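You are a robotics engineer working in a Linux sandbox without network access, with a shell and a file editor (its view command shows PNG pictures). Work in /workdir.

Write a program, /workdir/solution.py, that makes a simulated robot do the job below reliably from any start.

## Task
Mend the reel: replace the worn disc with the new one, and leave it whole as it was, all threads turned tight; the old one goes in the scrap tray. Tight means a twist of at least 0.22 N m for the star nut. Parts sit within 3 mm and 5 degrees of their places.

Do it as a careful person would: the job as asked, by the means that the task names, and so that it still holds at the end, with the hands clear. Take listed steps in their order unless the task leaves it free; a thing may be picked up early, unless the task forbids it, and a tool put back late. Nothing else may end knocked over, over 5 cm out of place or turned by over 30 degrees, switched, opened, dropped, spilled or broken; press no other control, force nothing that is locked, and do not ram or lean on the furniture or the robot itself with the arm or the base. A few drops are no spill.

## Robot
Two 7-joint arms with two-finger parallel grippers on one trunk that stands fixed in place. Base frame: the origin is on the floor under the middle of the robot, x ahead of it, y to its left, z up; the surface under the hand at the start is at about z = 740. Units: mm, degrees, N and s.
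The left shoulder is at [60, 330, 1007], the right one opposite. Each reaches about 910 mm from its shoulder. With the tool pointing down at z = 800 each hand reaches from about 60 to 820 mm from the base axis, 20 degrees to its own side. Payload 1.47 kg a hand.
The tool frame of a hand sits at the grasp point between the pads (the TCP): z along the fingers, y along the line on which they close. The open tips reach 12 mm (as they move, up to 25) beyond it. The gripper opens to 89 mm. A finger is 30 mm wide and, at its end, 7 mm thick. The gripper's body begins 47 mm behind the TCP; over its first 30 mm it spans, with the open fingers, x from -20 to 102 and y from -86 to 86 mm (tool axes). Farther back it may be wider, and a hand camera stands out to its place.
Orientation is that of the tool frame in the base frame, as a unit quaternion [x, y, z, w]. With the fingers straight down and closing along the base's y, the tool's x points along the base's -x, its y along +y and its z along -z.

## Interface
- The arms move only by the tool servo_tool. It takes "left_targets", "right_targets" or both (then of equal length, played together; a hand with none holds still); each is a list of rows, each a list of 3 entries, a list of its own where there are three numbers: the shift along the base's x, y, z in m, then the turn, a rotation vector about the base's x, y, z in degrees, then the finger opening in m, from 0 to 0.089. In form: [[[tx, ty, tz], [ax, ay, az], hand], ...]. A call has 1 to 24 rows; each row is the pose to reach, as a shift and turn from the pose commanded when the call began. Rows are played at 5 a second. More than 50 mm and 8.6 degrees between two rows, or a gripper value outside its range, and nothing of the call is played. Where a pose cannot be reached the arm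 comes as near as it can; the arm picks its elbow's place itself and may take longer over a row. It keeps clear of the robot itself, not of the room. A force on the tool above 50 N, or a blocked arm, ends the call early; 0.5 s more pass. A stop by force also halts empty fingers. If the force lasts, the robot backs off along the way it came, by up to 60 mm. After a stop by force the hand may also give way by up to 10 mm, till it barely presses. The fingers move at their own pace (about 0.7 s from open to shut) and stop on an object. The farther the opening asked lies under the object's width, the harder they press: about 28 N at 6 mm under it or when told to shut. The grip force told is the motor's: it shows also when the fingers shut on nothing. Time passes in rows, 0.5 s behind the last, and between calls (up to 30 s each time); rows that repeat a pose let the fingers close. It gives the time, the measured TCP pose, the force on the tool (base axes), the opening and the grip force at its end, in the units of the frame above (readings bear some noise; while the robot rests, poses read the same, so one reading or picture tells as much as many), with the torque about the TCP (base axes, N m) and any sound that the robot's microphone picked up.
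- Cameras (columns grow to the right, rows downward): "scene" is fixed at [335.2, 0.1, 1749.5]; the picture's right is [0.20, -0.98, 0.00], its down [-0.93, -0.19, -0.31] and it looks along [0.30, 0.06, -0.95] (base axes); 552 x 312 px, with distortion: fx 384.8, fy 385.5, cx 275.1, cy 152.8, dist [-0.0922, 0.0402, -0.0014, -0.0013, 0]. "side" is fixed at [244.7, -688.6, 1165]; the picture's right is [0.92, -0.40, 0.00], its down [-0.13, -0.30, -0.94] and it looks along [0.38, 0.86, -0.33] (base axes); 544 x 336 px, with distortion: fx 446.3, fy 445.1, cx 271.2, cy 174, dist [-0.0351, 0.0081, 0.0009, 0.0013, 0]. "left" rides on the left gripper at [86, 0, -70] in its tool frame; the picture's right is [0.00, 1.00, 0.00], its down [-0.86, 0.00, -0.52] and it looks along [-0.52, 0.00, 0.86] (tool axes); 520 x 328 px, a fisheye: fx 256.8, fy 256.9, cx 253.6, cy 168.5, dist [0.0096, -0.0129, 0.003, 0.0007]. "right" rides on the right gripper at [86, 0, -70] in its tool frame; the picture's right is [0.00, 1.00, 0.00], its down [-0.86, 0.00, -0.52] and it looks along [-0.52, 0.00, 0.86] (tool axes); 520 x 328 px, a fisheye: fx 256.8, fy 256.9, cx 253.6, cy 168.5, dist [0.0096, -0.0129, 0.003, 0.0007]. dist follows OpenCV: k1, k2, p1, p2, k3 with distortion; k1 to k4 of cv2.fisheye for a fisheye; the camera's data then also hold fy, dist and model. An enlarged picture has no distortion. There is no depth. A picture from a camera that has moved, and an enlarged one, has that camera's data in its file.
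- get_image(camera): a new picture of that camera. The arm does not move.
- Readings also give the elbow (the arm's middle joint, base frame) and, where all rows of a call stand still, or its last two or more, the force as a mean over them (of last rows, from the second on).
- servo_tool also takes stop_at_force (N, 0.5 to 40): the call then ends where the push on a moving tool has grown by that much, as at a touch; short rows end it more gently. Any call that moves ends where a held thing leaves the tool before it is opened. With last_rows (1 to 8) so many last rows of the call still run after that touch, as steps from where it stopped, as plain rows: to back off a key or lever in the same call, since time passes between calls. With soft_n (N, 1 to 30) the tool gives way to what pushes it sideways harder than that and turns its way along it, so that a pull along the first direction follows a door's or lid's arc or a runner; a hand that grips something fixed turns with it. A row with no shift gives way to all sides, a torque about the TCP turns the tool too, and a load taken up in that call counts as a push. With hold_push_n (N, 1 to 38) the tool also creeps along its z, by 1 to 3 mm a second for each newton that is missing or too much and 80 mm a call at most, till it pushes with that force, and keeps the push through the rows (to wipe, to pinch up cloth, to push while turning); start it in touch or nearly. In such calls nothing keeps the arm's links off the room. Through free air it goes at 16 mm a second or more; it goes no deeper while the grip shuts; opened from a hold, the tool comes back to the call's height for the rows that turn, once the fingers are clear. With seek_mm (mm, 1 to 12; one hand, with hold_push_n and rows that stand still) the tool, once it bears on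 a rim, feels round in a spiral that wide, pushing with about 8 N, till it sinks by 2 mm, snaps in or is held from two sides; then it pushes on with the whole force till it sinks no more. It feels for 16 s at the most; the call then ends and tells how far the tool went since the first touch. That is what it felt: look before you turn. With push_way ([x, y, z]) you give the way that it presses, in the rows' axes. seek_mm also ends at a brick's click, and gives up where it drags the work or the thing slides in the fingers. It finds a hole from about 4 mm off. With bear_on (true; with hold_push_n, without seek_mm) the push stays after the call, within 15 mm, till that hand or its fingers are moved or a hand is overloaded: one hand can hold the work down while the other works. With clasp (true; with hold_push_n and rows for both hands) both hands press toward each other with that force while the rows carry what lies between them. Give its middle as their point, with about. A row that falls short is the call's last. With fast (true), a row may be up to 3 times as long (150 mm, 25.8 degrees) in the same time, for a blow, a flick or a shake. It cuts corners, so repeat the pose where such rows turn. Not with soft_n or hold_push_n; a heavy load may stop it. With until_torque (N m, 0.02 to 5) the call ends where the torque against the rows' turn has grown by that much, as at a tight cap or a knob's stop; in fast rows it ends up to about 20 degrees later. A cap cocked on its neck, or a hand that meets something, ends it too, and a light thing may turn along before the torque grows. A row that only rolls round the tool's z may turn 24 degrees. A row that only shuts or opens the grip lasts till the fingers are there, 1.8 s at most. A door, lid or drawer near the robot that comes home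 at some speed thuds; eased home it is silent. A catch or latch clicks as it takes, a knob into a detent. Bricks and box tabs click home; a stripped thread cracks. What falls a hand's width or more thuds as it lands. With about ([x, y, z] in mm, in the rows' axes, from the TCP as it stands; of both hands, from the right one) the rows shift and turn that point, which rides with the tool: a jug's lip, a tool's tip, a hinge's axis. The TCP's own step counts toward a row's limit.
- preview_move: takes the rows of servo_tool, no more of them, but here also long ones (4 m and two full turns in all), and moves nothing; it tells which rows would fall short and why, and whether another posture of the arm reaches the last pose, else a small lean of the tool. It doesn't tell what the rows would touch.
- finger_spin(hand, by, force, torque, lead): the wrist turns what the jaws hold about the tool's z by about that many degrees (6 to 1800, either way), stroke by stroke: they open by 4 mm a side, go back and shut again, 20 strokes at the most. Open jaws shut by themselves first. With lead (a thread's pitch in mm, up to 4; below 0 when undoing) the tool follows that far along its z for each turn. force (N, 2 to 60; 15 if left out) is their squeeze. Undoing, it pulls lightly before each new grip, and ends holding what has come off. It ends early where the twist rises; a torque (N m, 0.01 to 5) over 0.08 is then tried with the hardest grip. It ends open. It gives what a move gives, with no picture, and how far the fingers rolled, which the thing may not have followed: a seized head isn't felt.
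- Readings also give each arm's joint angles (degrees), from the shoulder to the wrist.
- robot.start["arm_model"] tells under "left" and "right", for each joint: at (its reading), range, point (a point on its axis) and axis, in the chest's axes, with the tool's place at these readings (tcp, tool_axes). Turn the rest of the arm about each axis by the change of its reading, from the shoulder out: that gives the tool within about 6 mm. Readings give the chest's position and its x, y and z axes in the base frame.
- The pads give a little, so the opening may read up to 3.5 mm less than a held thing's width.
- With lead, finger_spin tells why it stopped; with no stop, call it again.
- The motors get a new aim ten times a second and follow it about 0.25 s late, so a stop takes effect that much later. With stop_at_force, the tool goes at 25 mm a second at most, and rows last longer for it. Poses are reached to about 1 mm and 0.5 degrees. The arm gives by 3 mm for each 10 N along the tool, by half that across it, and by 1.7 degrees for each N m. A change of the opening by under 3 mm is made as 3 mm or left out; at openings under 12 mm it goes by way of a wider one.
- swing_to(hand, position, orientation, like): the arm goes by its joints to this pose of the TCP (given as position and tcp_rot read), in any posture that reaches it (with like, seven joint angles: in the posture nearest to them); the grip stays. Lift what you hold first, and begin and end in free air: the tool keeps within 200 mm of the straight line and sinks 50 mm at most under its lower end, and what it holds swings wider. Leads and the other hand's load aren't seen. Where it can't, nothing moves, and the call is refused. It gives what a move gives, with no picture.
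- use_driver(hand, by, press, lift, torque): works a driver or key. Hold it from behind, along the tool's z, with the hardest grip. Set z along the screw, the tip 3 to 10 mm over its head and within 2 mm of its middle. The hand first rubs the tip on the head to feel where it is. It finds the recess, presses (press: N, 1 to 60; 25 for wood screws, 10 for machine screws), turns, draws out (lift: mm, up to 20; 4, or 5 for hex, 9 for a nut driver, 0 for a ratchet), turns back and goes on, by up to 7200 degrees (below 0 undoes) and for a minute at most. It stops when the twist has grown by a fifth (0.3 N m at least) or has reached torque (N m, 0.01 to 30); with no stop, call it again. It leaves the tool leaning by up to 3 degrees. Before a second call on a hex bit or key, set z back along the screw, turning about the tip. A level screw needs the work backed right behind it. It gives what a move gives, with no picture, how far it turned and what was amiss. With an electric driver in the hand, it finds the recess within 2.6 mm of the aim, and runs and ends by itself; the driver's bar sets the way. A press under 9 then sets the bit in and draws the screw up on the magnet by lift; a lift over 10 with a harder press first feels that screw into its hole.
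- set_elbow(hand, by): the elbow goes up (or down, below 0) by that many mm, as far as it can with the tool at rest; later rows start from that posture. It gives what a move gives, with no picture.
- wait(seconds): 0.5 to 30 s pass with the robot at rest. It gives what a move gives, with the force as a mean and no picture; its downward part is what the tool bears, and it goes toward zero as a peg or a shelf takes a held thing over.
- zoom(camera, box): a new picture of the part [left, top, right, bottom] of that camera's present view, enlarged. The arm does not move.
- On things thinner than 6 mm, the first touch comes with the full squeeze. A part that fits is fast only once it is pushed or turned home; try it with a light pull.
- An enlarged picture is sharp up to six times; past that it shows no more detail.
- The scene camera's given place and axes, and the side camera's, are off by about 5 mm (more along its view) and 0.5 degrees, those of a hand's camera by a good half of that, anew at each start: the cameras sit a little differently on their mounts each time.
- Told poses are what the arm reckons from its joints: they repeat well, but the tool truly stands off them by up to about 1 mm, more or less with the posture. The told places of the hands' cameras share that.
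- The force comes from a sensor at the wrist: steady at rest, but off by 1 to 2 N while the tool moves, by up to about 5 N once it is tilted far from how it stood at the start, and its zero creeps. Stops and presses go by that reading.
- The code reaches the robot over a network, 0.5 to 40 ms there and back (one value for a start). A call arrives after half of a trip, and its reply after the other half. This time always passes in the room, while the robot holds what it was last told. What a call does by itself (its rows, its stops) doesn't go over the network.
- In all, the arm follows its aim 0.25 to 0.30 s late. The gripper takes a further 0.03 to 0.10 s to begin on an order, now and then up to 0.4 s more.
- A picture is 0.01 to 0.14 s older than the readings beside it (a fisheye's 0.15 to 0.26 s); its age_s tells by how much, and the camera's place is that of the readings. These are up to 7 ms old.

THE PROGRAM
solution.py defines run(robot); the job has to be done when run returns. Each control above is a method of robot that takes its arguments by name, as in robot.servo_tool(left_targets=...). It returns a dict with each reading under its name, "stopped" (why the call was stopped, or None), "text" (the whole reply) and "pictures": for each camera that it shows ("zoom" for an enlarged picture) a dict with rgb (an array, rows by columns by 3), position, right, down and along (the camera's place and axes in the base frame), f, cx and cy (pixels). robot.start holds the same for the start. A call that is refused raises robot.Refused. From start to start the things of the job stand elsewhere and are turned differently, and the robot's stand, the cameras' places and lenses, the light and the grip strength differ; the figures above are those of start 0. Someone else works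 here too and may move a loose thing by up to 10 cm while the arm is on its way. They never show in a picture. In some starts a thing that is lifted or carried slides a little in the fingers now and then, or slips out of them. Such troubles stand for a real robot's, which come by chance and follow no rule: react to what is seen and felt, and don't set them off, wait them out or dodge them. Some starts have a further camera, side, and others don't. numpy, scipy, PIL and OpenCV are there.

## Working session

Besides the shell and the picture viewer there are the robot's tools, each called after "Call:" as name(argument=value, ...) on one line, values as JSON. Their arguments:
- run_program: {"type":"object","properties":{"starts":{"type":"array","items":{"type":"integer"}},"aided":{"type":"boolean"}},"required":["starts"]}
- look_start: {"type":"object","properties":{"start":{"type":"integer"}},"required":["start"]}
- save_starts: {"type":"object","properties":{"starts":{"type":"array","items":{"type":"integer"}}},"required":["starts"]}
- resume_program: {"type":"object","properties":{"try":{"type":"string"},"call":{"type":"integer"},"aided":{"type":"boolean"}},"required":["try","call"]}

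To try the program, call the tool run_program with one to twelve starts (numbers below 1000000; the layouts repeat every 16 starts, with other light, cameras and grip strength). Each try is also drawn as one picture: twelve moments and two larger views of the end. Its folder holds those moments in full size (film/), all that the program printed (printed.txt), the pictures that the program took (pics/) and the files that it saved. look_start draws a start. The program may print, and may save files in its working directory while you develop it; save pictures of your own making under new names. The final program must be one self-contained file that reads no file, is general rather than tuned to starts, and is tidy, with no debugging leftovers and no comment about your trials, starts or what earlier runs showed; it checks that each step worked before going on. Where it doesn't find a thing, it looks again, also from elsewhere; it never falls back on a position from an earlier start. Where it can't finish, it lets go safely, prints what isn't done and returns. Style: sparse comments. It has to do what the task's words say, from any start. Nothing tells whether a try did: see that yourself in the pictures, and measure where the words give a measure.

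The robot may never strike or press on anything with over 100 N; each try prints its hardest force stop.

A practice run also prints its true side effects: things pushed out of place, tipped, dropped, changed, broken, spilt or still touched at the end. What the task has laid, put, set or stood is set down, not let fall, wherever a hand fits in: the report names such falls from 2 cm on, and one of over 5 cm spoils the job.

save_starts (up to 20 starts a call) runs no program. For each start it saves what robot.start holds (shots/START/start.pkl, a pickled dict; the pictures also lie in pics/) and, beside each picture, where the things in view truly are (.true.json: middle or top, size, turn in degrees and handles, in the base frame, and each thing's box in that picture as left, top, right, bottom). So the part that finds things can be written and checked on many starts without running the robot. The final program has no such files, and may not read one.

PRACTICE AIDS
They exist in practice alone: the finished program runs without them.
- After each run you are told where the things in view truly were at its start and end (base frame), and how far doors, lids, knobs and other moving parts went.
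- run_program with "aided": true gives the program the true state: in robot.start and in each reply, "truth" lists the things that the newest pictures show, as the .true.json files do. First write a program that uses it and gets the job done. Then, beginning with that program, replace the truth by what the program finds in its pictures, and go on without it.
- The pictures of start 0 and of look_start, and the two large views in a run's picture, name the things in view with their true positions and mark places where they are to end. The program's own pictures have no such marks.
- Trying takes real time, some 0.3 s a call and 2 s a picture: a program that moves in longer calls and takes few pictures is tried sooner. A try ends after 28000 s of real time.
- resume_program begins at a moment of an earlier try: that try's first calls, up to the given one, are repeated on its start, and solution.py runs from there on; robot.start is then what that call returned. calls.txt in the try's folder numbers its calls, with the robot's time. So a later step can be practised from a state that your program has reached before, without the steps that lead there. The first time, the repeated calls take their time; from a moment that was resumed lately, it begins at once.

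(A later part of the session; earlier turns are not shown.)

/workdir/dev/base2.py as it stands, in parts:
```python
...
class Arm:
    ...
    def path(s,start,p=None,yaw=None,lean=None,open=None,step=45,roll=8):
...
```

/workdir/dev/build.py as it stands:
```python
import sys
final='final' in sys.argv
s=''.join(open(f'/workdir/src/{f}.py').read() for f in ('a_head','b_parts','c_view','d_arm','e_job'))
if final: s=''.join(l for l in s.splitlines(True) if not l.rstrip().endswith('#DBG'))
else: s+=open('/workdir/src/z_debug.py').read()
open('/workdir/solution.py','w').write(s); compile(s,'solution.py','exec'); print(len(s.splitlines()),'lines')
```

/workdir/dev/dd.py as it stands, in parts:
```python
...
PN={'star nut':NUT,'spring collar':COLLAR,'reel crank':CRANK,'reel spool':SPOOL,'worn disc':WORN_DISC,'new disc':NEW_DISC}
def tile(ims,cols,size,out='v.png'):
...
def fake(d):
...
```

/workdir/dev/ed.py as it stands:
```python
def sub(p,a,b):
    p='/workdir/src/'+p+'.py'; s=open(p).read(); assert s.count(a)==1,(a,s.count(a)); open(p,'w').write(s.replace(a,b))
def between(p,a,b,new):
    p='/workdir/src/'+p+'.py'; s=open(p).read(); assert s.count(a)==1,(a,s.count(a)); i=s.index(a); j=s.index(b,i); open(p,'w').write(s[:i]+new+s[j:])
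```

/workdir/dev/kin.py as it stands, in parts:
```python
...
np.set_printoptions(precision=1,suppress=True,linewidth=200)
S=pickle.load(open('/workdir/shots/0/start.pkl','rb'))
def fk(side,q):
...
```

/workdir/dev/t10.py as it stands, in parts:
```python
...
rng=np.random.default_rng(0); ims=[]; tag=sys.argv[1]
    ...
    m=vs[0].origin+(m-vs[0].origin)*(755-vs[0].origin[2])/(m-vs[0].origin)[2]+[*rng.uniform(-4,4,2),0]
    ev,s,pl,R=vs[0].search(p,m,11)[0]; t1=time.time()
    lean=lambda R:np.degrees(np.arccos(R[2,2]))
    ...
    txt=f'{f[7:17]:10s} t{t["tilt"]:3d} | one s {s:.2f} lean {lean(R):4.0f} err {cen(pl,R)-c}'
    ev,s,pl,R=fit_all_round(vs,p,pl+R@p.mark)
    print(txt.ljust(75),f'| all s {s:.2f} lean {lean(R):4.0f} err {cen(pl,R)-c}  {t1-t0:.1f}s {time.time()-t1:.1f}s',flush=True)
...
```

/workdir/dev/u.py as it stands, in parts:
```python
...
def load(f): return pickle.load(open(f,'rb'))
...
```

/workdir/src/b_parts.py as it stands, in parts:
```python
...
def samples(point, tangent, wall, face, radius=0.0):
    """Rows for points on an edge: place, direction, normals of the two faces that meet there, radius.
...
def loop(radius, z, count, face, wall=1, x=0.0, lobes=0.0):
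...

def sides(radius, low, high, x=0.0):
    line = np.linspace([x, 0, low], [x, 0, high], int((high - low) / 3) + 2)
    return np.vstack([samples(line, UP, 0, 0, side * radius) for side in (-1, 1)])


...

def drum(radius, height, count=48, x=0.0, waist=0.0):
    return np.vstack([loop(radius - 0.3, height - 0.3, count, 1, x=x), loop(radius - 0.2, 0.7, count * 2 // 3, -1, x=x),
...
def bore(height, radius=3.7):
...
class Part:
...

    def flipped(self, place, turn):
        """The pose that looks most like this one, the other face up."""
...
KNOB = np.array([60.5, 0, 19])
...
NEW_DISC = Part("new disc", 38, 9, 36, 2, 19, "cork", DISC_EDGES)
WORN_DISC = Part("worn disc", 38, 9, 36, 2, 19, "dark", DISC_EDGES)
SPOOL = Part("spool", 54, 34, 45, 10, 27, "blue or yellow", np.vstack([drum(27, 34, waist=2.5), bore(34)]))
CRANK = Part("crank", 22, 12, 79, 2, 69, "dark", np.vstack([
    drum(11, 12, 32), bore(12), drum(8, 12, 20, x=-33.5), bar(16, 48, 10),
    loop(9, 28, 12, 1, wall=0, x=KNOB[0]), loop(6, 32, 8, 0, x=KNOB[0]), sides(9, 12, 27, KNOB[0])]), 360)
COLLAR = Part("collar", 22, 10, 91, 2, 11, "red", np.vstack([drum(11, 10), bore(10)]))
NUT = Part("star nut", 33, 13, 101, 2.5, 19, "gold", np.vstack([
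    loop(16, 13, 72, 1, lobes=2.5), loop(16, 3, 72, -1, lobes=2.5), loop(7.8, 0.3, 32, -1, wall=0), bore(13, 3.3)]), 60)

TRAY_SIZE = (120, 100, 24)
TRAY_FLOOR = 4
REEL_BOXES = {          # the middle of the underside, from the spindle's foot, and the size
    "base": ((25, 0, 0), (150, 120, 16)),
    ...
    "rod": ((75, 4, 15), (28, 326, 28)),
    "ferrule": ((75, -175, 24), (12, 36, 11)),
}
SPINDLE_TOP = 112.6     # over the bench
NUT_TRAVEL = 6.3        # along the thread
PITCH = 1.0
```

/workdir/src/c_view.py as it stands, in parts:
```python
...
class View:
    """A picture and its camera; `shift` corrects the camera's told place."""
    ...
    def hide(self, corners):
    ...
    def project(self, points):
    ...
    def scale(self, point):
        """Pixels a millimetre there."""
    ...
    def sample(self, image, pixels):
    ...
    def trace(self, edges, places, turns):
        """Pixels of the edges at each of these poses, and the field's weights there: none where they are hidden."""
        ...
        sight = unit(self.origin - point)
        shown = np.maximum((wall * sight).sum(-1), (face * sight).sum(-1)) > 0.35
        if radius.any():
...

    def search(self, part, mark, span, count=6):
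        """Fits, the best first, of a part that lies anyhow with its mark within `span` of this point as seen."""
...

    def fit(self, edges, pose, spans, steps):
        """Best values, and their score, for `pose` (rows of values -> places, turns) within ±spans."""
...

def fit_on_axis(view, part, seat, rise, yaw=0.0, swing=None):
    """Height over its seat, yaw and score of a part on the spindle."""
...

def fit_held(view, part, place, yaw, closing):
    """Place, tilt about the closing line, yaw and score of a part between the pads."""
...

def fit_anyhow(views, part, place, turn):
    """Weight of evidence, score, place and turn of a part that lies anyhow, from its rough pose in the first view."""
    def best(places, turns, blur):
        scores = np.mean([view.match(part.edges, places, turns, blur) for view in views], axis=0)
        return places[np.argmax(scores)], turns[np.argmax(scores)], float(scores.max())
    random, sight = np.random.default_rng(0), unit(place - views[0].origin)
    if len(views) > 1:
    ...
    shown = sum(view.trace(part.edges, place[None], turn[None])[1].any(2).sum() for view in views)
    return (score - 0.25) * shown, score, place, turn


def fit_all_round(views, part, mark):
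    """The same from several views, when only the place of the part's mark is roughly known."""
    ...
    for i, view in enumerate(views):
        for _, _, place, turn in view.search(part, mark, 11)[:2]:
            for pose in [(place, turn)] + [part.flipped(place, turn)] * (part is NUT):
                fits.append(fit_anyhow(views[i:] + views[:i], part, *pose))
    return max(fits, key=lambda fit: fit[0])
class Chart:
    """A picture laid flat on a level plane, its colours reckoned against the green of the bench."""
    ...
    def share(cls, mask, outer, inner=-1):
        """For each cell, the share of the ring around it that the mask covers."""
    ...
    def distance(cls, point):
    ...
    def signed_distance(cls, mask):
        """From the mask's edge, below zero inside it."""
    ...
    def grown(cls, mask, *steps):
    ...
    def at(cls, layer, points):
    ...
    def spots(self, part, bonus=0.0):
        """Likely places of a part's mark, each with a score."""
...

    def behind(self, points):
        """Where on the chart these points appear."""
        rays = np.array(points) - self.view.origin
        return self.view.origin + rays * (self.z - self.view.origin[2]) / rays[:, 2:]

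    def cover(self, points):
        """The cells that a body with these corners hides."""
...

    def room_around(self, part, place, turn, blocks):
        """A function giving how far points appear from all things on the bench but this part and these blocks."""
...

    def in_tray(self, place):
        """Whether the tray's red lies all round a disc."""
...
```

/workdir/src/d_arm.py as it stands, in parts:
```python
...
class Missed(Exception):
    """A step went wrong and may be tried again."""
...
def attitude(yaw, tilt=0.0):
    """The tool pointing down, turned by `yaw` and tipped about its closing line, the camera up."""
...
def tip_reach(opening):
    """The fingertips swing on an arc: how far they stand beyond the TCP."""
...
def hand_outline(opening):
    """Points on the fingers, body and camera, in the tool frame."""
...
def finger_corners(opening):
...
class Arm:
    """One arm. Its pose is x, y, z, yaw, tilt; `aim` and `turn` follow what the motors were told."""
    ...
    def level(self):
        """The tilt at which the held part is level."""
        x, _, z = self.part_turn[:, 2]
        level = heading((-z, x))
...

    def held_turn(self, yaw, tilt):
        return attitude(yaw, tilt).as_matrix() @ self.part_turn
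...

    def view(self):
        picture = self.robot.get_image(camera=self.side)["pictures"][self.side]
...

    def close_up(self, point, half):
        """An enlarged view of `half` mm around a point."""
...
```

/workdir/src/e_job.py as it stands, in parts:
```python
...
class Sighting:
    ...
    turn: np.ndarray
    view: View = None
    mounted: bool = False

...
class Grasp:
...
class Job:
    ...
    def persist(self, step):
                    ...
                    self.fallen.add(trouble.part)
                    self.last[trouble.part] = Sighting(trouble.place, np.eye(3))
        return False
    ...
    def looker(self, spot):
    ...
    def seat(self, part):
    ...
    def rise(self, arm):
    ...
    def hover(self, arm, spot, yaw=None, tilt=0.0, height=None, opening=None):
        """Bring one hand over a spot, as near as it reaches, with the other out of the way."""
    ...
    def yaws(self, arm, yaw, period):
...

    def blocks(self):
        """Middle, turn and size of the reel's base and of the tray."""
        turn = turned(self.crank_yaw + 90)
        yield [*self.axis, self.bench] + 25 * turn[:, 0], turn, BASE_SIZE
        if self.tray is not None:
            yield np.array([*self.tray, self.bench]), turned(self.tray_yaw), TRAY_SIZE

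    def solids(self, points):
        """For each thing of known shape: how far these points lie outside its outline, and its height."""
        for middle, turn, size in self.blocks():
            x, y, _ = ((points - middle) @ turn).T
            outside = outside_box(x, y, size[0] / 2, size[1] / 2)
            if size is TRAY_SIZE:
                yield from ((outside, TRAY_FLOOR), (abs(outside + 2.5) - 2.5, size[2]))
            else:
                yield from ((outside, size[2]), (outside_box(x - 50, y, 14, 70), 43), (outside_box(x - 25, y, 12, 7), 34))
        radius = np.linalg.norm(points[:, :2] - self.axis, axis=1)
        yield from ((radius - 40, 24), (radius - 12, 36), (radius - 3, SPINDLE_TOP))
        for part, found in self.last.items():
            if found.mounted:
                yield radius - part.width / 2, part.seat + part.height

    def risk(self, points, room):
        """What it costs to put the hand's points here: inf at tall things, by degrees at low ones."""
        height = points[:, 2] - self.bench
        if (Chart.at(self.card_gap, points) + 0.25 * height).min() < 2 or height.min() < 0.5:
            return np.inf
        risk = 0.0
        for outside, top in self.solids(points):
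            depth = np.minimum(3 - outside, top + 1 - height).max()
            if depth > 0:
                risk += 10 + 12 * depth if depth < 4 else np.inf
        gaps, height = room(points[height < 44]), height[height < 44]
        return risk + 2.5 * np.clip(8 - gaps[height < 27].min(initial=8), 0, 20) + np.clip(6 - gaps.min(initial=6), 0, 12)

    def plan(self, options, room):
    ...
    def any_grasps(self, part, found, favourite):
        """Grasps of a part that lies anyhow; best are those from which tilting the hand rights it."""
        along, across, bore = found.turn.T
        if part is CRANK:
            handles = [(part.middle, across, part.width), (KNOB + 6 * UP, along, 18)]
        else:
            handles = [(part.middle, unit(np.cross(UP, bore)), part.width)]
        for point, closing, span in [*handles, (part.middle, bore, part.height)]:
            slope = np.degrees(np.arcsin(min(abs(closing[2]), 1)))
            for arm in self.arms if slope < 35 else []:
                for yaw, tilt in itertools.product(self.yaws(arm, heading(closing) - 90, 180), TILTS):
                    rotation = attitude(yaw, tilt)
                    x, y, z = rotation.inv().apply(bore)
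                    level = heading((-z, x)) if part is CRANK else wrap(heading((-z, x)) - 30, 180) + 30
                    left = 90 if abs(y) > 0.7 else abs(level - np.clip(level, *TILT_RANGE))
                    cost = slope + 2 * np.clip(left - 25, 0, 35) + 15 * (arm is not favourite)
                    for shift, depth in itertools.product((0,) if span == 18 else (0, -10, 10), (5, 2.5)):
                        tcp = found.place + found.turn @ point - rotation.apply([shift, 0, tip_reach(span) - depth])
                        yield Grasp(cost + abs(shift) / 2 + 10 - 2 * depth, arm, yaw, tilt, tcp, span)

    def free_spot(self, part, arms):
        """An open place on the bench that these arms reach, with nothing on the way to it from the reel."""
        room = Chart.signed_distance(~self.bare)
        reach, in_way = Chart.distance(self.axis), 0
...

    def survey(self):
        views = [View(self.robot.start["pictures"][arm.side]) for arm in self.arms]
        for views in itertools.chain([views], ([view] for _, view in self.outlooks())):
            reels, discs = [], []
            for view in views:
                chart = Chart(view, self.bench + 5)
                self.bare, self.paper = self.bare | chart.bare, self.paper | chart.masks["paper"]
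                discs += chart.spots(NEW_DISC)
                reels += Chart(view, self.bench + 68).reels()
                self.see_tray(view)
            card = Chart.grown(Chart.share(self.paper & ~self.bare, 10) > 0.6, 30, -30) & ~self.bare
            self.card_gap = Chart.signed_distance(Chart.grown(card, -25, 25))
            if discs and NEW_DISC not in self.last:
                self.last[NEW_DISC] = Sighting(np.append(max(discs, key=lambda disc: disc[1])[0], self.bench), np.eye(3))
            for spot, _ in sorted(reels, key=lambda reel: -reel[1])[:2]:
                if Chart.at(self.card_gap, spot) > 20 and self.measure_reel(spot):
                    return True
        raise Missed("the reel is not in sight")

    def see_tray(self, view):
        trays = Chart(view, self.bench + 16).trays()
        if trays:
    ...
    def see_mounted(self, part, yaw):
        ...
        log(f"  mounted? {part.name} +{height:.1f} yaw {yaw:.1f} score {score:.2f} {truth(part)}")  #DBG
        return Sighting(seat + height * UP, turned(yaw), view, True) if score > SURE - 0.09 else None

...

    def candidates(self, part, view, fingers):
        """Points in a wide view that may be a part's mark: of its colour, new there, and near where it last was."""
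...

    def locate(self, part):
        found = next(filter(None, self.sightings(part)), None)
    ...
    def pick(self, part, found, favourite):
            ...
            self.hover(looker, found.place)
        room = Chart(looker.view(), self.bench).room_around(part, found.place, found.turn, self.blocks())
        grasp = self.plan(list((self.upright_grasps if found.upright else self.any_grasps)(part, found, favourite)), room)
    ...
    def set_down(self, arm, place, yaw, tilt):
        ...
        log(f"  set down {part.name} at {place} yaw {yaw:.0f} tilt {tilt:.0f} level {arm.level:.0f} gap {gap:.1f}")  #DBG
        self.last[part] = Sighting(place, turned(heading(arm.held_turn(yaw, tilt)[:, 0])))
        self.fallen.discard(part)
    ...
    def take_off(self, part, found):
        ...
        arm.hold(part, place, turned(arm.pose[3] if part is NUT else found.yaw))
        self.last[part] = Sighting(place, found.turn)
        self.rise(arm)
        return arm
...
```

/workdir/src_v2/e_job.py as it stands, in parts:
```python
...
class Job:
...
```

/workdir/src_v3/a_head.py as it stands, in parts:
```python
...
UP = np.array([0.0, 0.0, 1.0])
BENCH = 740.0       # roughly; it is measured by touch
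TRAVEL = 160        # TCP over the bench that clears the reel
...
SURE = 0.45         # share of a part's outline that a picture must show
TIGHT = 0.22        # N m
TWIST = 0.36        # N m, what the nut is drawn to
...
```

View /workdir/v.png

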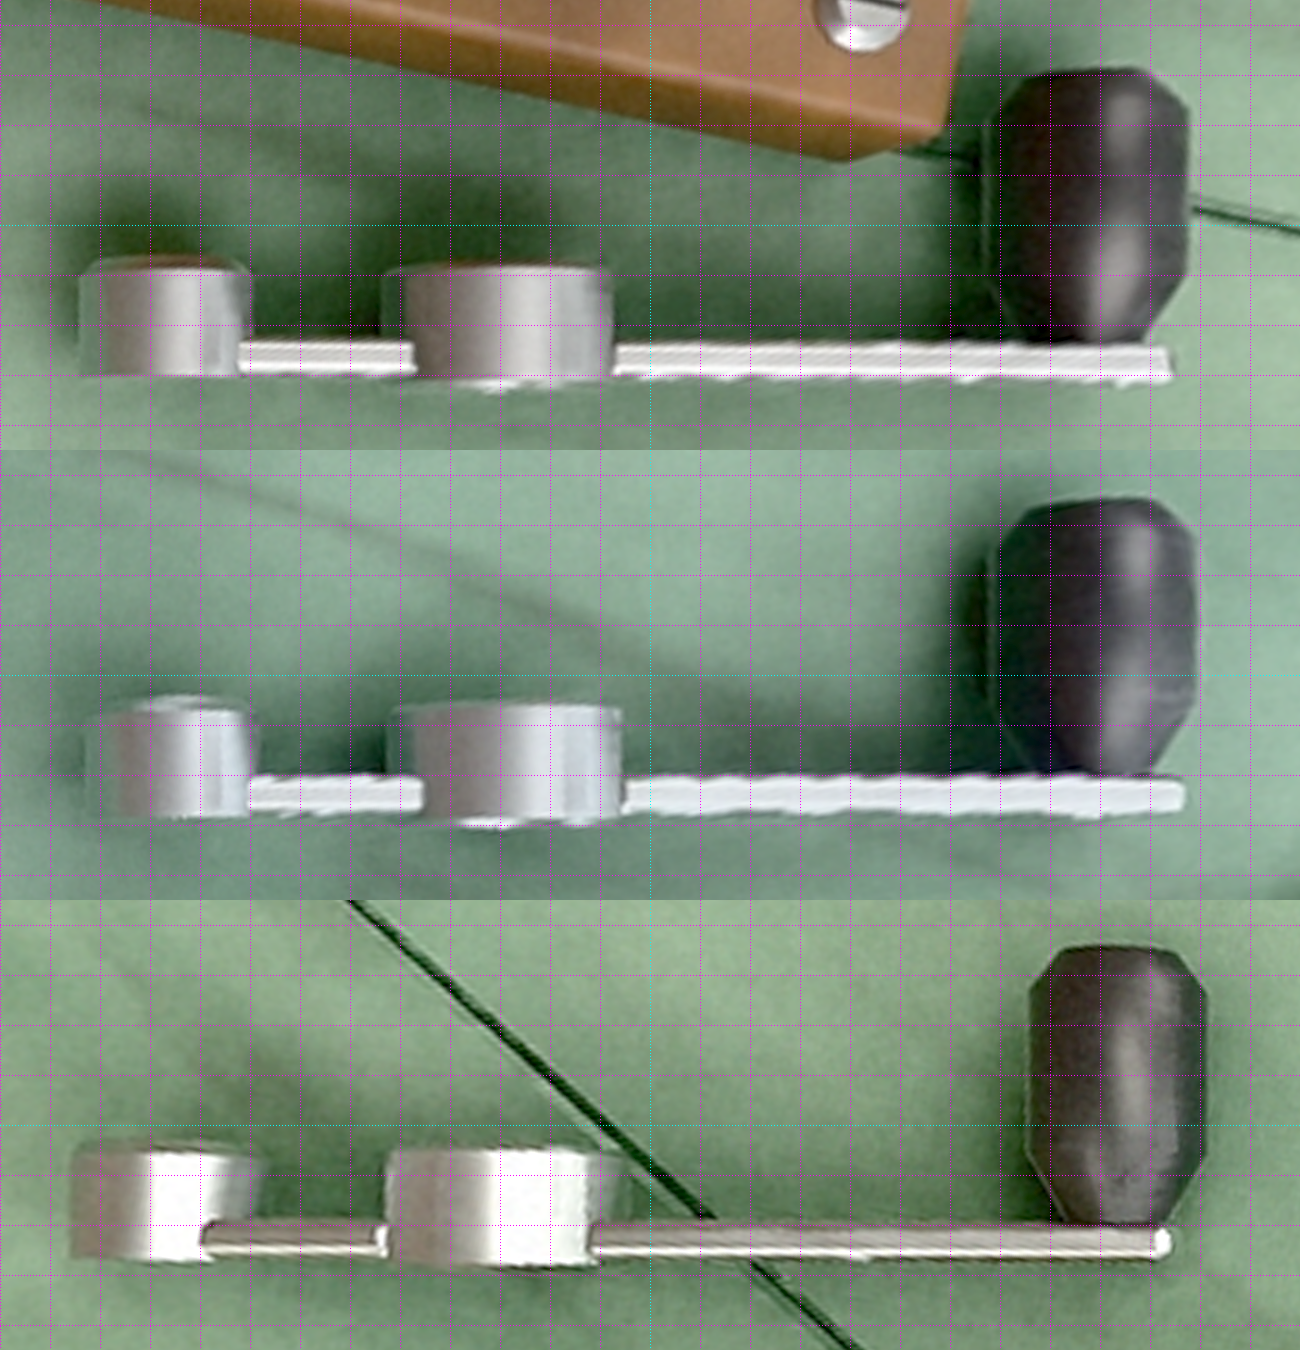

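```bash
cd /workdir && python3 - <<'E'
import sys; sys.path.insert(0,'dev')
from ed import *
between('b_parts','def sides(','def drum(','''def sides(radius, low, high, x=0.0, y=0.0):
    line = np.linspace([x, y, low], [x, y, high], int((high - low) / 3) + 2)
    return np.vstack([samples(line, UP, 0, 0, side * radius) for side in (-1, 1)])


def ridges(radius, low, high):
    return np.vstack([samples(np.linspace(low, high, 4)[:, None] * UP + radius * out, UP, out, 0)
                      for out in turned(np.arange(0, 360, 60))[:, :, 0]])


def bar(first, last, z, face):
    return np.vstack([samples(np.linspace([first, 6 * side, z], [last, 6 * side, z], (last - first) // 3), [1, 0, 0], [0, side, 0], face * UP)
                      for side in (-1, 1)])


''')
sub('b_parts','def sides(radius, low, high, x=0.0, y=0.0):\n    line = np.linspace([x, y, low], [x, y, high]','def sides(radius, low, high, x=0.0):\n    line = np.linspace([x, 0, low], [x, 0, high]')
sub('b_parts','''drum(8, 12, 20, x=-33.5), bar(16, 48, 10),
''','''drum(8, 11.7, 20, x=-33.5),
    bar(16, 48, 3.5, 1), bar(14, 64, 0.2, -1), bar(-24, -14, 3.5, 1), bar(-24, -14, 0.2, -1),
''')
sub('b_parts','loop(7.8, 0.3, 32, -1, wall=0), bore(13, 3.3)]), 60)','loop(7.8, 0.3, 32, -1, wall=0),\n    ridges(18.5, 4.5, 11.5), bore(13, 3.3)]), 60)')
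sub('b_parts','''    def flipped(''','''    def lowest(self, turns):
        """Height of its lowest point over its origin."""
        return (turns[..., 2, :] @ self.edges[:, :3].T).min(-1)

    def flipped(''')
sub('c_view','''shown = np.maximum((wall * sight).sum(-1), (face * sight).sum(-1)) > 0.35''','''shown = ((wall * sight).sum(-1) > 0.35) | ((face * sight).sum(-1) > 0.15)''')
between('c_view','    def search(self','    def fit(self','''    def at_height(self, points, z):
        """What lies at this height and appears where these points do."""
        rays = np.array(points) - self.origin
        return self.origin + rays * ((z - self.origin[2]) / rays[..., 2])[..., None]

    def search(self, part, mark, span, bench):
        """Fits, the best first, of a part that rests anyhow with its mark within `span` of this point as seen."""
        turns, sight = part.turns(), unit(mark - self.origin)
        steps = np.arange(-span, span + 1, 1.6)
        marks = mark + np.array(list(itertools.product(steps, steps))) @ unit(np.cross(sight, self.axes[[1, 0]]))
        field, shifts = self.field(1.1 * self.scale(mark)), (self.project(marks) - self.project(mark)).astype(np.float32)
        supports = bench + np.array([0, 14] if part is CRANK else [0, 14, 28])
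        turns, heights = np.tile(turns, (len(supports), 1, 1)), np.repeat(supports, len(turns))
        heights = heights + (turns @ part.mark)[:, 2] - part.lowest(turns)
        pixels, weights = (a.astype(np.float32) for a in
                           self.trace(part.edges[::2], self.at_height(mark, heights) - turns @ part.mark, turns))
        scores = np.array([np.einsum("tnc,tnc->t", self.sample(field, pixels + shift), weights) for shift in shifts])
        scores, found = (scores - CHANCE) * np.sqrt(weights.any(2).sum(1), dtype=np.float32), []
        for _ in range(6):
            i, j = np.unravel_index(np.argmax(scores), scores.shape)
            found.append(fit_anyhow([self], part, self.at_height(marks[i], heights[j]) - turns[j] @ part.mark, turns[j], bench))
            alike = (turns[:, :, 2] @ turns[j, :, 2] > 0.93) & ((turns[:, :, 0] @ turns[j, :, 0] > 0.98) | (part is not CRANK))
            scores[np.ix_(np.linalg.norm(marks - marks[i], axis=1) < 6, alike)] = -np.inf
        return sorted(found, key=lambda fit: -fit[0])

''')
sub('c_view','def fit_anyhow(views, part, place, turn):','def fit_anyhow(views, part, place, turn, bench):')
sub('c_view','''for view in views], axis=0)
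        return places''','''for view in views], axis=0)
        scores -= 0.03 * np.maximum(bench - 3 - places[:, 2] - part.lowest(turns), 0)
        return places''')
sub('c_view','(score - 0.25) * shown','(score - CHANCE) * np.sqrt(shown)')
sub('c_view','def fit_all_round(views, part, mark):','def fit_all_round(views, part, mark, bench):')
sub('c_view','view.search(part, mark, 11)[:2]','view.search(part, mark, 9, bench)[:2]')
sub('c_view','* (part is NUT):','* bool(part.period):')
sub('c_view','views[i:] + views[:i], part, *pose))','views[i:] + views[:i], part, *pose, bench))')
between('c_view','    def behind(self','    def cover(','''    def behind(self, points):
        """Where on the chart these points appear."""
        return self.view.at_height(points, self.z)

''')
sub('a_head','TIGHT = 0.22 ','CHANCE = 0.2        # and what any clutter shows\nTIGHT = 0.22 ')
s=open('dev/t10.py').read().replace("search(p,m,11)","search(p,m,11,ds[0]['bench'])").replace("pl+R@p.mark)","pl+R@p.mark,ds[0]['bench'])").replace("    vs=[","    if len(sys.argv)>2 and t['tilt'] in (0,180) and t['foot_top_z'][0]<745 and rng.random()<0.75: continue\n    vs=[")
open('dev/t10.py','w').write(s)
E
(python3 dev/t10.py cran > /tmp/a.txt) & (python3 dev/t10.py star 1 > /tmp/b.txt; python3 dev/t10.py coll 1 >> /tmp/b.txt; python3 dev/t10.py spoo 1 >> /tmp/b.txt; python3 dev/t10.py worn 1 >> /tmp/b.txt); wait; cat /tmp/a.txt /tmp/b.txt
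```

```text
4_start0/d t  1 | one s 0.66 lean    5 err [-1.29 -1.11 -0.36]              | all s 0.71 lean    2 err [-0.48 -0.05 -1.07]  6.6s 16.9s
4_start11/ t168 | one s 0.47 lean  168 err [ 0.1  -1.6   1.28]              | all s 0.63 lean  169 err [ 1.84 -0.94 -1.4 ]  6.6s 17.3s
5_start1/d t  1 | one s 0.61 lean    3 err [-1.33 -1.2  -0.49]              | all s 0.67 lean    2 err [-1.24 -0.62 -2.18]  6.8s 18.0s
5_start10/ t 90 | one s 0.38 lean   83 err [ 0.85 -0.57 -0.81]              | all s 0.48 lean   78 err [-0.07 -1.35 -0.37]  6.1s 17.8s
5_start12/ t 90 | one s 0.53 lean  100 err [-1.59 -1.96 -1.24]              | all s 0.44 lean   89 err [-1.8  -1.55 -0.92]  6.1s 17.4s
5_start2/d t 90 | one s 0.58 lean   85 err [ 1.54 -0.96 -2.45]              | all s 0.52 lean   86 err [ 1.19 -0.55 -2.15]  6.4s 17.5s
5_start3/d t 90 | one s 0.51 lean   85 err [-1.34  0.58 -2.16]              | all s 0.48 lean   85 err [-1.42  0.71 -1.13]  6.2s 14.5s
5_start4/d t  1 | one s 0.61 lean   10 err [ 0.16  0.65 -0.85]              | all s 0.57 lean    5 err [-0.67  0.2  -0.26]  4.9s 14.6s
5_start5/d t 90 | one s 0.49 lean   84 err [-0.6   0.2  -1.55]              | all s 0.48 lean   84 err [-0.66  0.67 -0.94]  4.6s 14.5s
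5_start6/d t 13 | one s 0.71 lean   12 err [ 1.    1.34 -2.17]              | all s 0.62 lean   13 err [0.87 0.09 0.57]  4.8s 15.8s
5_start7/d t 90 | one s 0.63 lean   87 err [ 0.04 -0.47 -2.74]              | all s 0.54 lean   87 err [-0.46  0.14 -1.89]  5.6s 18.7s
5_start8/d t 90 | one s 0.37 lean   94 err [-0.21 -2.54  0.27]              | all s 0.48 lean   86 err [-0.11 -2.03 -0.95]  5.2s 15.9s
5_start9/d t113 | one s 0.35 lean  114 err [ 0.08  0.11 -2.25]              | all s 0.46 lean  112 err [ 0.22  0.21 -2.06]  6.7s 16.7s
5_start10/ t 90 | one s 0.67 lean   90 err [ 1.08 -1.2   0.78]              | all s 0.58 lean   90 err [ 1.79 -0.43 -1.02]  2.7s 9.5s
5_start12/ t  0 | one s 0.89 lean    1 err [-0.71  0.14 -1.95]              | all s 0.84 lean    0 err [-0.68 -0.67 -0.23]  2.6s 9.2s
5_start2/d t180 | one s 0.87 lean  179 err [ 0.02  0.15 -2.57]              | all s 0.88 lean  179 err [ 0.11 -0.13 -1.35]  2.6s 9.1s
5_start3/d t  0 | one s 0.88 lean    1 err [ 0.71  0.29 -2.65]              | all s 0.86 lean    0 err [ 0.05 -0.22 -0.65]  2.6s 9.2s
5_start5/d t  0 | one s 0.89 lean    1 err [-0.02 -0.92 -0.95]              | all s 0.88 lean    1 err [-0.07 -0.51 -1.26]  2.7s 10.1s
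5_start7/d t 90 | one s 0.58 lean   93 err [ -3.78 -10.91  16.65]           | all s 0.46 lean   93 err [-1.12  0.19 -2.53]  2.9s 10.2s
4_start0/d t 90 | one s 0.88 lean   88 err [-0.92 -0.04 -0.14]              | all s 0.86 lean   87 err [-0.64  0.07 -0.18]  0.9s 3.1s
4_start11/ t 90 | one s 0.79 lean   89 err [-1.53 -3.66 10.34]              | all s 0.79 lean   90 err [ 0.64 -0.08  0.18]  0.7s 3.4s
5_start1/d t  0 | one s 0.91 lean    2 err [-2.99 -3.78  6.45]              | all s 0.93 lean    1 err [-0.88 -0.62 -1.87]  0.7s 2.9s
5_start12/ t 90 | one s 0.85 lean   89 err [-1.21 -1.03 -1.56]              | all s 0.69 lean   92 err [-0.63 -1.46 -0.67]  0.8s 3.2s
5_start13/ t180 | one s 0.91 lean    1 err [ 0.62 -2.2   3.5 ]              | all s 0.94 lean    2 err [ 1.38 -1.   -0.19]  0.6s 3.0s
5_start3/d t 90 | one s 0.76 lean   88 err [-0.29 -0.31  0.54]              | all s 0.81 lean   90 err [-0.05 -0.21 -0.43]  0.8s 3.1s
5_start4/d t180 | one s 0.91 lean    2 err [-1.69 -1.28  3.43]              | all s 0.92 lean    1 err [-0.42  0.14 -0.71]  0.6s 2.7s
5_start12/ t 40 | one s 0.68 lean   40 err [-1.81 -1.79  2.62]              | all s 0.74 lean   40 err [-0.73 -0.38 -0.63]  0.8s 2.9s
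5_start4/d t 37 | one s 0.70 lean   36 err [-0.74 -0.56  3.07]              | all s 0.72 lean   34 err [-0.62  0.67 -0.3 ]  0.8s 3.3s
5_start5/d t180 | one s 0.85 lean    1 err [-0.53 -3.13  2.9 ]              | all s 0.72 lean    0 err [ 0.56 -0.66 -1.66]  0.7s 3.0s
5_start7/d t 90 | one s 0.74 lean   90 err [-0.48 -0.82  4.21]              | all s 0.66 lean   89 err [0.02 0.65 0.9 ]  0.7s 3.4s
5_start8/d t  0 | one s 0.86 lean    2 err [ 0.08 -2.66  1.52]              | all s 0.86 lean    1 err [ 0.11 -1.67 -0.21]  0.7s 3.1s
5_start9/d t 39 | one s 0.71 lean   36 err [-0.67 -0.4  -0.44]              | all s 0.73 lean   37 err [-0.46  0.52 -1.5 ]  0.7s 3.3s
5_start10/ t  0 | one s 0.87 lean    1 err [-0.02 -1.83  3.1 ]              | all s 0.83 lean    0 err [ 0.91 -0.15 -0.42]  1.0s 3.3s
5_start12/ t180 | one s 0.87 lean    3 err [-2.58 -1.71  3.97]              | all s 0.83 lean    2 err [-1.03 -0.15 -0.5 ]  0.7s 2.9s
5_start3/d t180 | one s 0.90 lean    0 err [-1.62 -1.33  3.43]              | all s 0.89 lean    1 err [-0.46 -0.05 -0.31]  0.6s 2.8s
5_start4/d t180 | one s 0.89 lean    0 err [-1.69 -2.    4.15]              | all s 0.91 lean    2 err [-0.81 -0.5   0.11]  0.7s 3.1s
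5_start6/d t180 | one s 0.90 lean    2 err [-0.7  -0.61  4.6 ]              | all s 0.92 lean    1 err [0.4  0.51 1.05]  0.8s 3.1s
5_start7/d t 23 | one s 0.84 lean   22 err [-0.57 -1.02  2.09]              | all s 0.82 lean   21 err [-0.84  0.34 -0.62]  0.7s 3.1s
5_start9/d t 17 | one s 0.77 lean   16 err [-1.43  0.77  0.57]              | all s 0.83 lean   15 err [-1.06  1.03 -0.92]  0.6s 2.8s
```

```bash
cd /workdir && python3 - <<'E'
import sys; sys.path.insert(0,'dev')
from ed import *
# parts
sub('b_parts','''    "ferrule": ((75, -175, 24), (12, 36, 11)),
''','''    "ferrule": ((75, -175, 24), (12, 36, 11)),
    "spindle": ((0, 0, 0), (6, 6, SPINDLE_TOP)),
''')
sub('b_parts','''SPINDLE_TOP = 112.6     # over the bench
''','')
sub('b_parts','''REEL_BOXES = {''','''SPINDLE_TOP = 112.6     # over the bench
REEL_BOXES = {''')
sub('b_parts','''    def flipped(''','''    def level(self, bore):
        """The hand's tilt at which it is upright, if its bore points this way in the tool frame."""
        return wrap(heading((-bore[2], bore[0])) - 25, 360 if self.period else 180) + 25

    def flipped(''')
between('d_arm','        x, _, z = self.part_turn[:, 2]','    def held_turn','''        return self.part.level(self.part_turn[:, 2])

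''')
between('d_arm','    def view(self):','    def close_up','''    def view(self, picture=None):
        view = View(picture or self.robot.get_image(camera=self.side)["pictures"][self.side], self.rotation.apply(self.lens_error))
        for corners in finger_corners(self.width):
            view.hide(self.position + self.rotation.apply(corners + self.lens_error))
        return view

''')
# views
between('c_view','def fit_on_axis','def fit_held','''def fit_on_axis(view, part, seat, rise):
    """Height over its seat, yaw and score of a part on the spindle; the crank may sag there."""
    def pose(values):
        turns = Rotation.from_euler("ZY", values[:, 2:] + [0, sag], degrees=True).as_matrix()
        return seat + np.outer(values[:, 0] + rise / 2, UP) + np.outer(values[:, 1], across) + part.middle - turns @ part.middle, turns
    across, sag = view.axes[0] * [1, 1, 0], 4 * (part is CRANK)
    best, score = view.fit(part.edges, pose, (rise / 2 + 3, 1.5, part.period / 2, sag), (2.0, 1.5, 130 / (part.extent + 3), 4.0))
    return best[0] + rise / 2, best[2], score


''')
between('c_view','    def room_around','    def in_tray','''    def cover_box(self, middle, turn, size):
        return self.cover(middle + (np.array(list(itertools.product((-0.5, 0.5), (-0.5, 0.5), (0, 1)))) * size) @ turn.T)

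''')
# job
between('e_job','    def blocks(self):','    def risk(','''    def blocks(self):
        """Middle of the underside, turn and size of the reel's fixed pieces and of the tray."""
        turn = turned(self.crank_yaw + 90)
        blocks = {name: ([*self.axis, self.bench] + turn @ middle, turn, size) for name, (middle, size) in REEL_BOXES.items()}
        if self.tray is not None:
            blocks["tray"] = np.array([*self.tray, self.bench]), turned(self.tray_yaw), TRAY_SIZE
        return blocks

    def solids(self, points):
        """For each thing of known shape: how far these points lie outside its outline, and its height."""
        for name, (middle, turn, size) in self.blocks().items():
            x, y, _ = ((points - middle) @ turn).T
            outside = outside_box(x, y, size[0] / 2, size[1] / 2)
            if name == "tray":
                yield outside, TRAY_FLOOR
                outside = abs(outside + 2.5) - 2.5
            yield outside, middle[2] + size[2] - self.bench
        radius = np.linalg.norm(points[..., :2] - self.axis, axis=-1)
        yield from ((radius - 40, 24), (radius - 12, 36))
        for part, found in self.last.items():
            if found.mounted:
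                yield radius - part.width / 2, part.seat + part.height

    def room(self, view, wanted):
        """A function giving how far points appear from all else than the solids and the wanted part."""
        chart = Chart(view, self.bench)
        known = np.any([chart.cover_box(*block) for block in self.blocks().values()], axis=0)
        for part, found in self.last.items():
            if part is wanted or found.mounted:
                points = found.place + part.edges[:, :3] @ found.turn.T
                known |= chart.cover(np.vstack([points, points * [1, 1, 0] + self.bench * UP]))
        room = Chart.signed_distance(Chart.grown(~chart.bare & ~known, -3, 5))
        return lambda points: Chart.at(room, chart.behind(points))

''')
between('e_job','        along, across, bore = found.turn.T','    def free_spot','''        along, across, bore = found.turn.T
        if part is CRANK:
            handles = [(part.middle, across, part.width)] + [(KNOB + 6 * UP, along, 18)] * (bore[2] > -0.8)
        elif part is NUT:
            handles = [(part.middle, found.turn @ turned(yaw)[0], 33 if yaw % 60 else 37)
                       for yaw in range(0, 180, 30 if bore[2] > -0.5 else 60)]
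        else:
            handles = [(part.middle, unit(np.cross(UP, bore)), part.width)]
        for point, closing, span in [*handles, (part.middle, bore, part.height)]:
            slope = np.degrees(np.arcsin(min(abs(closing[2]), 1)))
            for arm in self.arms if slope < 35 else []:
                for yaw, tilt in itertools.product(self.yaws(arm, heading(closing) - 90, 180), TILTS):
                    rotation = attitude(yaw, tilt)
                    level = part.level(rotation.inv().apply(bore))
                    left = 90 if closing is bore else abs(level - np.clip(level, *TILT_RANGE))
                    cost = slope + 2 * np.clip(left - 25, 0, 35) + 4 * max(left - 98, 0) + 15 * (arm is not favourite)
                    for shift, depth in itertools.product((0,) if span == 18 else (0, -10, 10), (5, 2.5)):
                        tcp = found.place + found.turn @ point - rotation.apply([shift, 0, tip_reach(span) - depth])
                        yield Grasp(cost + abs(shift) / 2 + 10 - 2 * depth, arm, yaw, tilt, tcp, span)

''')
between('e_job','    def survey(self):','    def see_tray','''    def survey(self):
        first = [arm.view(arm.lens) for arm in self.arms]
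        for views in itertools.chain([first], ([view] for _, view in self.outlooks())):
            reels = []
            for view in views:
                chart = Chart(view, self.bench + 5)
                self.bare, self.paper = self.bare | chart.bare, self.paper | chart.masks["paper"]
                reels += Chart(view, self.bench + 68).reels()
                self.see_tray(view)
            card = Chart.grown(Chart.share(self.paper & ~self.bare, 10) > 0.6, 30, -30) & ~self.bare
            self.card_gap = Chart.signed_distance(Chart.grown(card, -25, 25))
            for spot, _ in sorted(reels, key=lambda reel: -reel[1])[:2]:
                if Chart.at(self.card_gap, spot) > 20 and self.measure_reel(spot):
                    discs = [disc for view in views for disc in self.candidates(NEW_DISC, view)]
                    if discs:
                        self.last[NEW_DISC] = Sighting(max(discs, key=lambda disc: disc[1])[0] - NEW_DISC.middle, np.eye(3))
                        log(f"  new disc {self.last[NEW_DISC].place}")  #DBG
                    return True
        raise Missed("the reel is not in sight")

''')
between('e_job','    def candidates(','    def locate(','''    def candidates(self, part, view):
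        """Where a wide view may show a part's mark, with a score: its colour, on the bench, near where it last was."""
        chart = Chart(view, self.bench + min(part.mark[2], 12))
        bonus = 0.3 * Chart.share(self.bare, 10) - Chart.distance(view.origin) / (view.origin[2] - chart.z) / 6
        if part in self.last:
            bonus -= Chart.distance(self.last[part].place) / 1000
        for other, found in self.last.items():
            if other is not part:
                bonus -= 0.4 * (Chart.distance(chart.behind(found.place + found.turn @ other.mark)) < other.width / 2)
        bonus -= (chart.cover_box(*self.blocks()["rod"]) | ~Chart.grown(chart.seen, -6)
                  | ~Chart.grown(self.bare, 100, -110) | (self.card_gap < 0))
        return [(np.append(spot, chart.z), score) for spot, score in chart.spots(part, bonus)]

    def see_all_round(self, part, place, turn):
        """Look at a part from three sides, to tell how it lies."""
        arm, views = self.looker(place), []
        middle = place + turn @ part.edges[:, :3].mean(0)
        for yaw in sorted((60, 180, 300), reverse=abs(arm.pose[3]) > 180):
            self.hover(arm, middle, arm.sign * yaw)
            views.append(arm.close_up(middle, part.extent + 25))
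        _, score, place, turn = fit_all_round(views, part, place + turn @ part.mark, self.bench)
        log(f"  all round {part.name} {place} bore {100 * turn[:, 2]} yaw {heading(turn[:, 0]):.0f} score {score:.2f} {truth(part)}")  #DBG
        if score < SURE - 0.05:
            return None
        if turn[2, 2] < 0 and not part.period:
            place, turn = part.flipped(place, turn)
        mounted = apart(place + turn @ part.middle, self.axis) < 7 and turn[2, 2] > 0.9
        if mounted or turn[2, 2] > 0.99:
            place, turn = place + turn @ part.middle - part.middle, turned(heading(turn[:, 0]))
            support = self.bench + max([0] + [top for outside, top in self.solids(place) if outside < 0])
            place[2] = support if abs(place[2] - support) < 3.5 else place[2]
        return Sighting(place, turn, mounted)

    def see_anyhow(self, arm, part, marks, span=11):
        """The part, however it lies, if its mark appears near one of these points."""
        outlook = arm.pose.copy()
        for mark in marks:
            self.hover(arm, outlook, outlook[3], height=outlook[2] - self.bench)
            view = arm.close_up(mark, 1.4 * part.extent + span + 10)
            _, score, place, turn = view.search(part, mark, span, self.bench)[0]
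            log(f"  anyhow? {part.name} {mark} -> {place} bore {100 * turn[:, 2]} score {score:.2f} {truth(part)}")  #DBG
            if score < (SURE - 0.12 if part is CRANK else SURE):
                continue
            found = None
            if not part.period and abs(turn[2, 2]) > 0.99 and apart(place, self.axis) > 100:
                place = view.at_height(place + turn @ part.middle, self.bench + part.middle[2] + 1) - part.middle
                self.hover(self.looker(place), place)
                found = self.see_level(self.looker(place), part, Sighting(place, np.eye(3)))
            found = found or self.see_all_round(part, place, turn)
            if found:
                return found
        return None

    def see_around(self, arm, part, view=None):
        return self.see_anyhow(arm, part, [mark for mark, _ in self.candidates(part, view or arm.view())])

    def sightings(self, part):
        near = self.last.get(part)
        if near and apart(near.place, self.axis) > 25:
            arm = self.looker(near.place)
            self.hover(arm, near.place, opening=part.width + SPREAD)
            if near.upright:
                yield self.see_level(arm, part, near)
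            yield self.see_around(arm, part)
        for yaw in self.yaws(self.main, self.crank_yaw, 180):
            yield self.see_mounted(part, yaw)
            yield self.see_around(self.main, part)
        if near and part in self.fallen:
            for yaw in (180, 60, 300):
                arm = self.looker(near.place)
                self.hover(arm, near.place, arm.sign * yaw, height=260)
                yield self.see_around(arm, part)
                self.hover(self.main, self.axis, self.main.sign * yaw)
                yield self.see_anyhow(self.main, part, [np.append(self.axis, self.bench + 28)], 50)
        for arm, view in self.outlooks():
            yield self.see_around(arm, part, view)

''')
sub('e_job','''    view: View = None
''','')
sub('e_job','turned(yaw), view, True) if score','turned(yaw), True) if score')
sub('e_job','Sighting(trouble.place, np.eye(3))','Sighting(trouble.place, UNKNOWN)')
sub('a_head','BENCH = 740.0 ','UNKNOWN = np.zeros((3, 3))  # the turn of a part that may lie anyhow\nBENCH = 740.0 ')
sub('e_job','room = Chart(looker.view(), self.bench).room_around(part, found.place, found.turn, self.blocks())','room = self.room(looker.view(), part)')
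sub('e_job','self.last[part] = Sighting(place, turned(heading(arm.held_turn(yaw, tilt)[:, 0])))','self.last[part] = Sighting(place, arm.held_turn(yaw, tilt))')
sub('e_job','self.last[part] = Sighting(place, found.turn)\n        self.rise(arm)','self.last[part] = Sighting(place, UNKNOWN)\n        self.rise(arm)')
E
python3 dev/build.py; grep -n "swing=\|fit_on_axis(" src/*.py | cut -c1-170
```

```text
1456 lines
src/c_view.py:136:def fit_level(view, part, place, span, yaw=0.0, swing=None, depth=0.0):
src/c_view.py:148:def fit_on_axis(view, part, seat, rise):
src/e_job.py:322:        _, self.crank_yaw, score = fit_on_axis(arm.close_up(self.seat(CRANK), 85), CRANK, self.seat(CRANK), 0)
src/e_job.py:345:        height, yaw, score = fit_on_axis(view, part, seat, rise)
```

```bash
cd /workdir && python3 - <<'E'
import sys; sys.path.insert(0,'dev')
from ed import *
sub('e_job','''                self.hover(self.main, self.axis, self.main.sign * yaw)
                yield self.see_anyhow(self.main, part, [np.append(self.axis, self.bench + 28)], 50)
''','''                if not part.period:     # on the reel's base, colour may not give it away
                    self.hover(self.main, self.axis, self.main.sign * yaw)
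                    yield self.see_anyhow(self.main, part, [np.append(self.axis, self.bench + 28)], 50)
''')
sub('e_job','''            support = self.bench + max([0] + [top for outside, top in self.solids(place) if outside < 0])
            place[2] = support if abs(place[2] - support) < 3.5 else place[2]
''','''            if abs(place[2] - self.support(place)) < 3.5:
                place[2] = self.support(place)
''')
sub('e_job','self.bench + part.middle[2] + 1) - part.middle','self.support(place) + part.middle[2]) - part.middle')
sub('e_job','''    def room(self''','''    def support(self, place):
        return self.bench + max([0] + [top for outside, top in self.solids(place) if outside < 0])

    def room(self''')
E
python3 dev/build.py
cat > dev/t11.py <<'E'
from dd import *
import os
def log(t): pass
class Fake: start=load('shots/0/start.pkl')
for f in sorted(glob.glob(f'runs/01[45]*/d_*_60.pkl')):
    ds=[load(f.replace('_60',f'_{y}')) for y in (60,180,300)]; d=ds[0]; t=d['truth']; p=PN[t['name']]
    if t['tilt'] in (0,180) and t['foot_top_z'][0]<745 and apart(t['centre'],d['axis'])>110 and not (p is NUT and t['tilt']): continue
    cache='/tmp/fit_'+f.replace('/','_')
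    if not os.path.exists(cache):
        vs=[View(x['zoom'],x['shift']) for x in ds]; c=np.array(t['centre'],float)
        pickle.dump(fit_all_round(vs,p,c+([0,0,0] if p is not CRANK else turned(t['yaw'])@[46,0,0]),d['bench']),open(cache,'wb'))
    _,s,pl,R=load(cache)
    j=fake(d); j.arms=[Arm(Fake,'left'),Arm(Fake,'right')]; j.main=j.arms[0]; j.last={}
    order=[NUT,COLLAR,CRANK,SPOOL,WORN_DISC]
    for q in order[order.index(p)+1:]: j.last[q]=Sighting(j.seat(q),np.eye(3),True)
    if R[2,2]<0 and not p.period: pl,R=p.flipped(pl,R)
    if R[2,2]>0.99:
        R=turned(heading(R[:,0]))
        if abs(pl[2]-j.support(pl))<3.5: pl[2]=j.support(pl)
    found=j.last[p]=Sighting(pl,R); t0=time.time()
    out=[]
    for x in ds[:2]:
        room=j.room(View(x['wide'],x['shift']),p)
        g=j.plan(list((j.upright_grasps if found.upright else j.any_grasps)(p,found,j.main)),room)
        if g:
            rot=attitude(g.yaw,g.tilt); risk=j.risk(g.tcp+rot.apply(np.vstack([hand_outline(g.span),hand_outline(g.span+SPREAD)])),room)
            out.append(f'{g.arm.side[0]} yaw {g.yaw:4.0f} tilt {g.tilt:3.0f} span {g.span} cost {g.cost:3.0f} risk {risk:3.0f} lvl {p.level(rot.inv().apply(R[:,2])):4.0f}')
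        else: out.append('NONE')
    print(f'{f[7:22]:15s} t{t["tilt"]:3d} {pl-[*j.axis,j.bench]}'.ljust(48),' | '.join(out),f'{time.time()-t0:.1f}s',flush=True)
E
python3 dev/t11.py
```

```text
1460 linesTraceback (most recent call last):
  File "/workdir/dev/t11.py", line 24, in <module>
    g=j.plan(list((j.upright_grasps if found.upright else j.any_grasps)(p,found,j.main)),room)
  File "<string>", line 913, in plan
NameError: name 'log' is not defined
```

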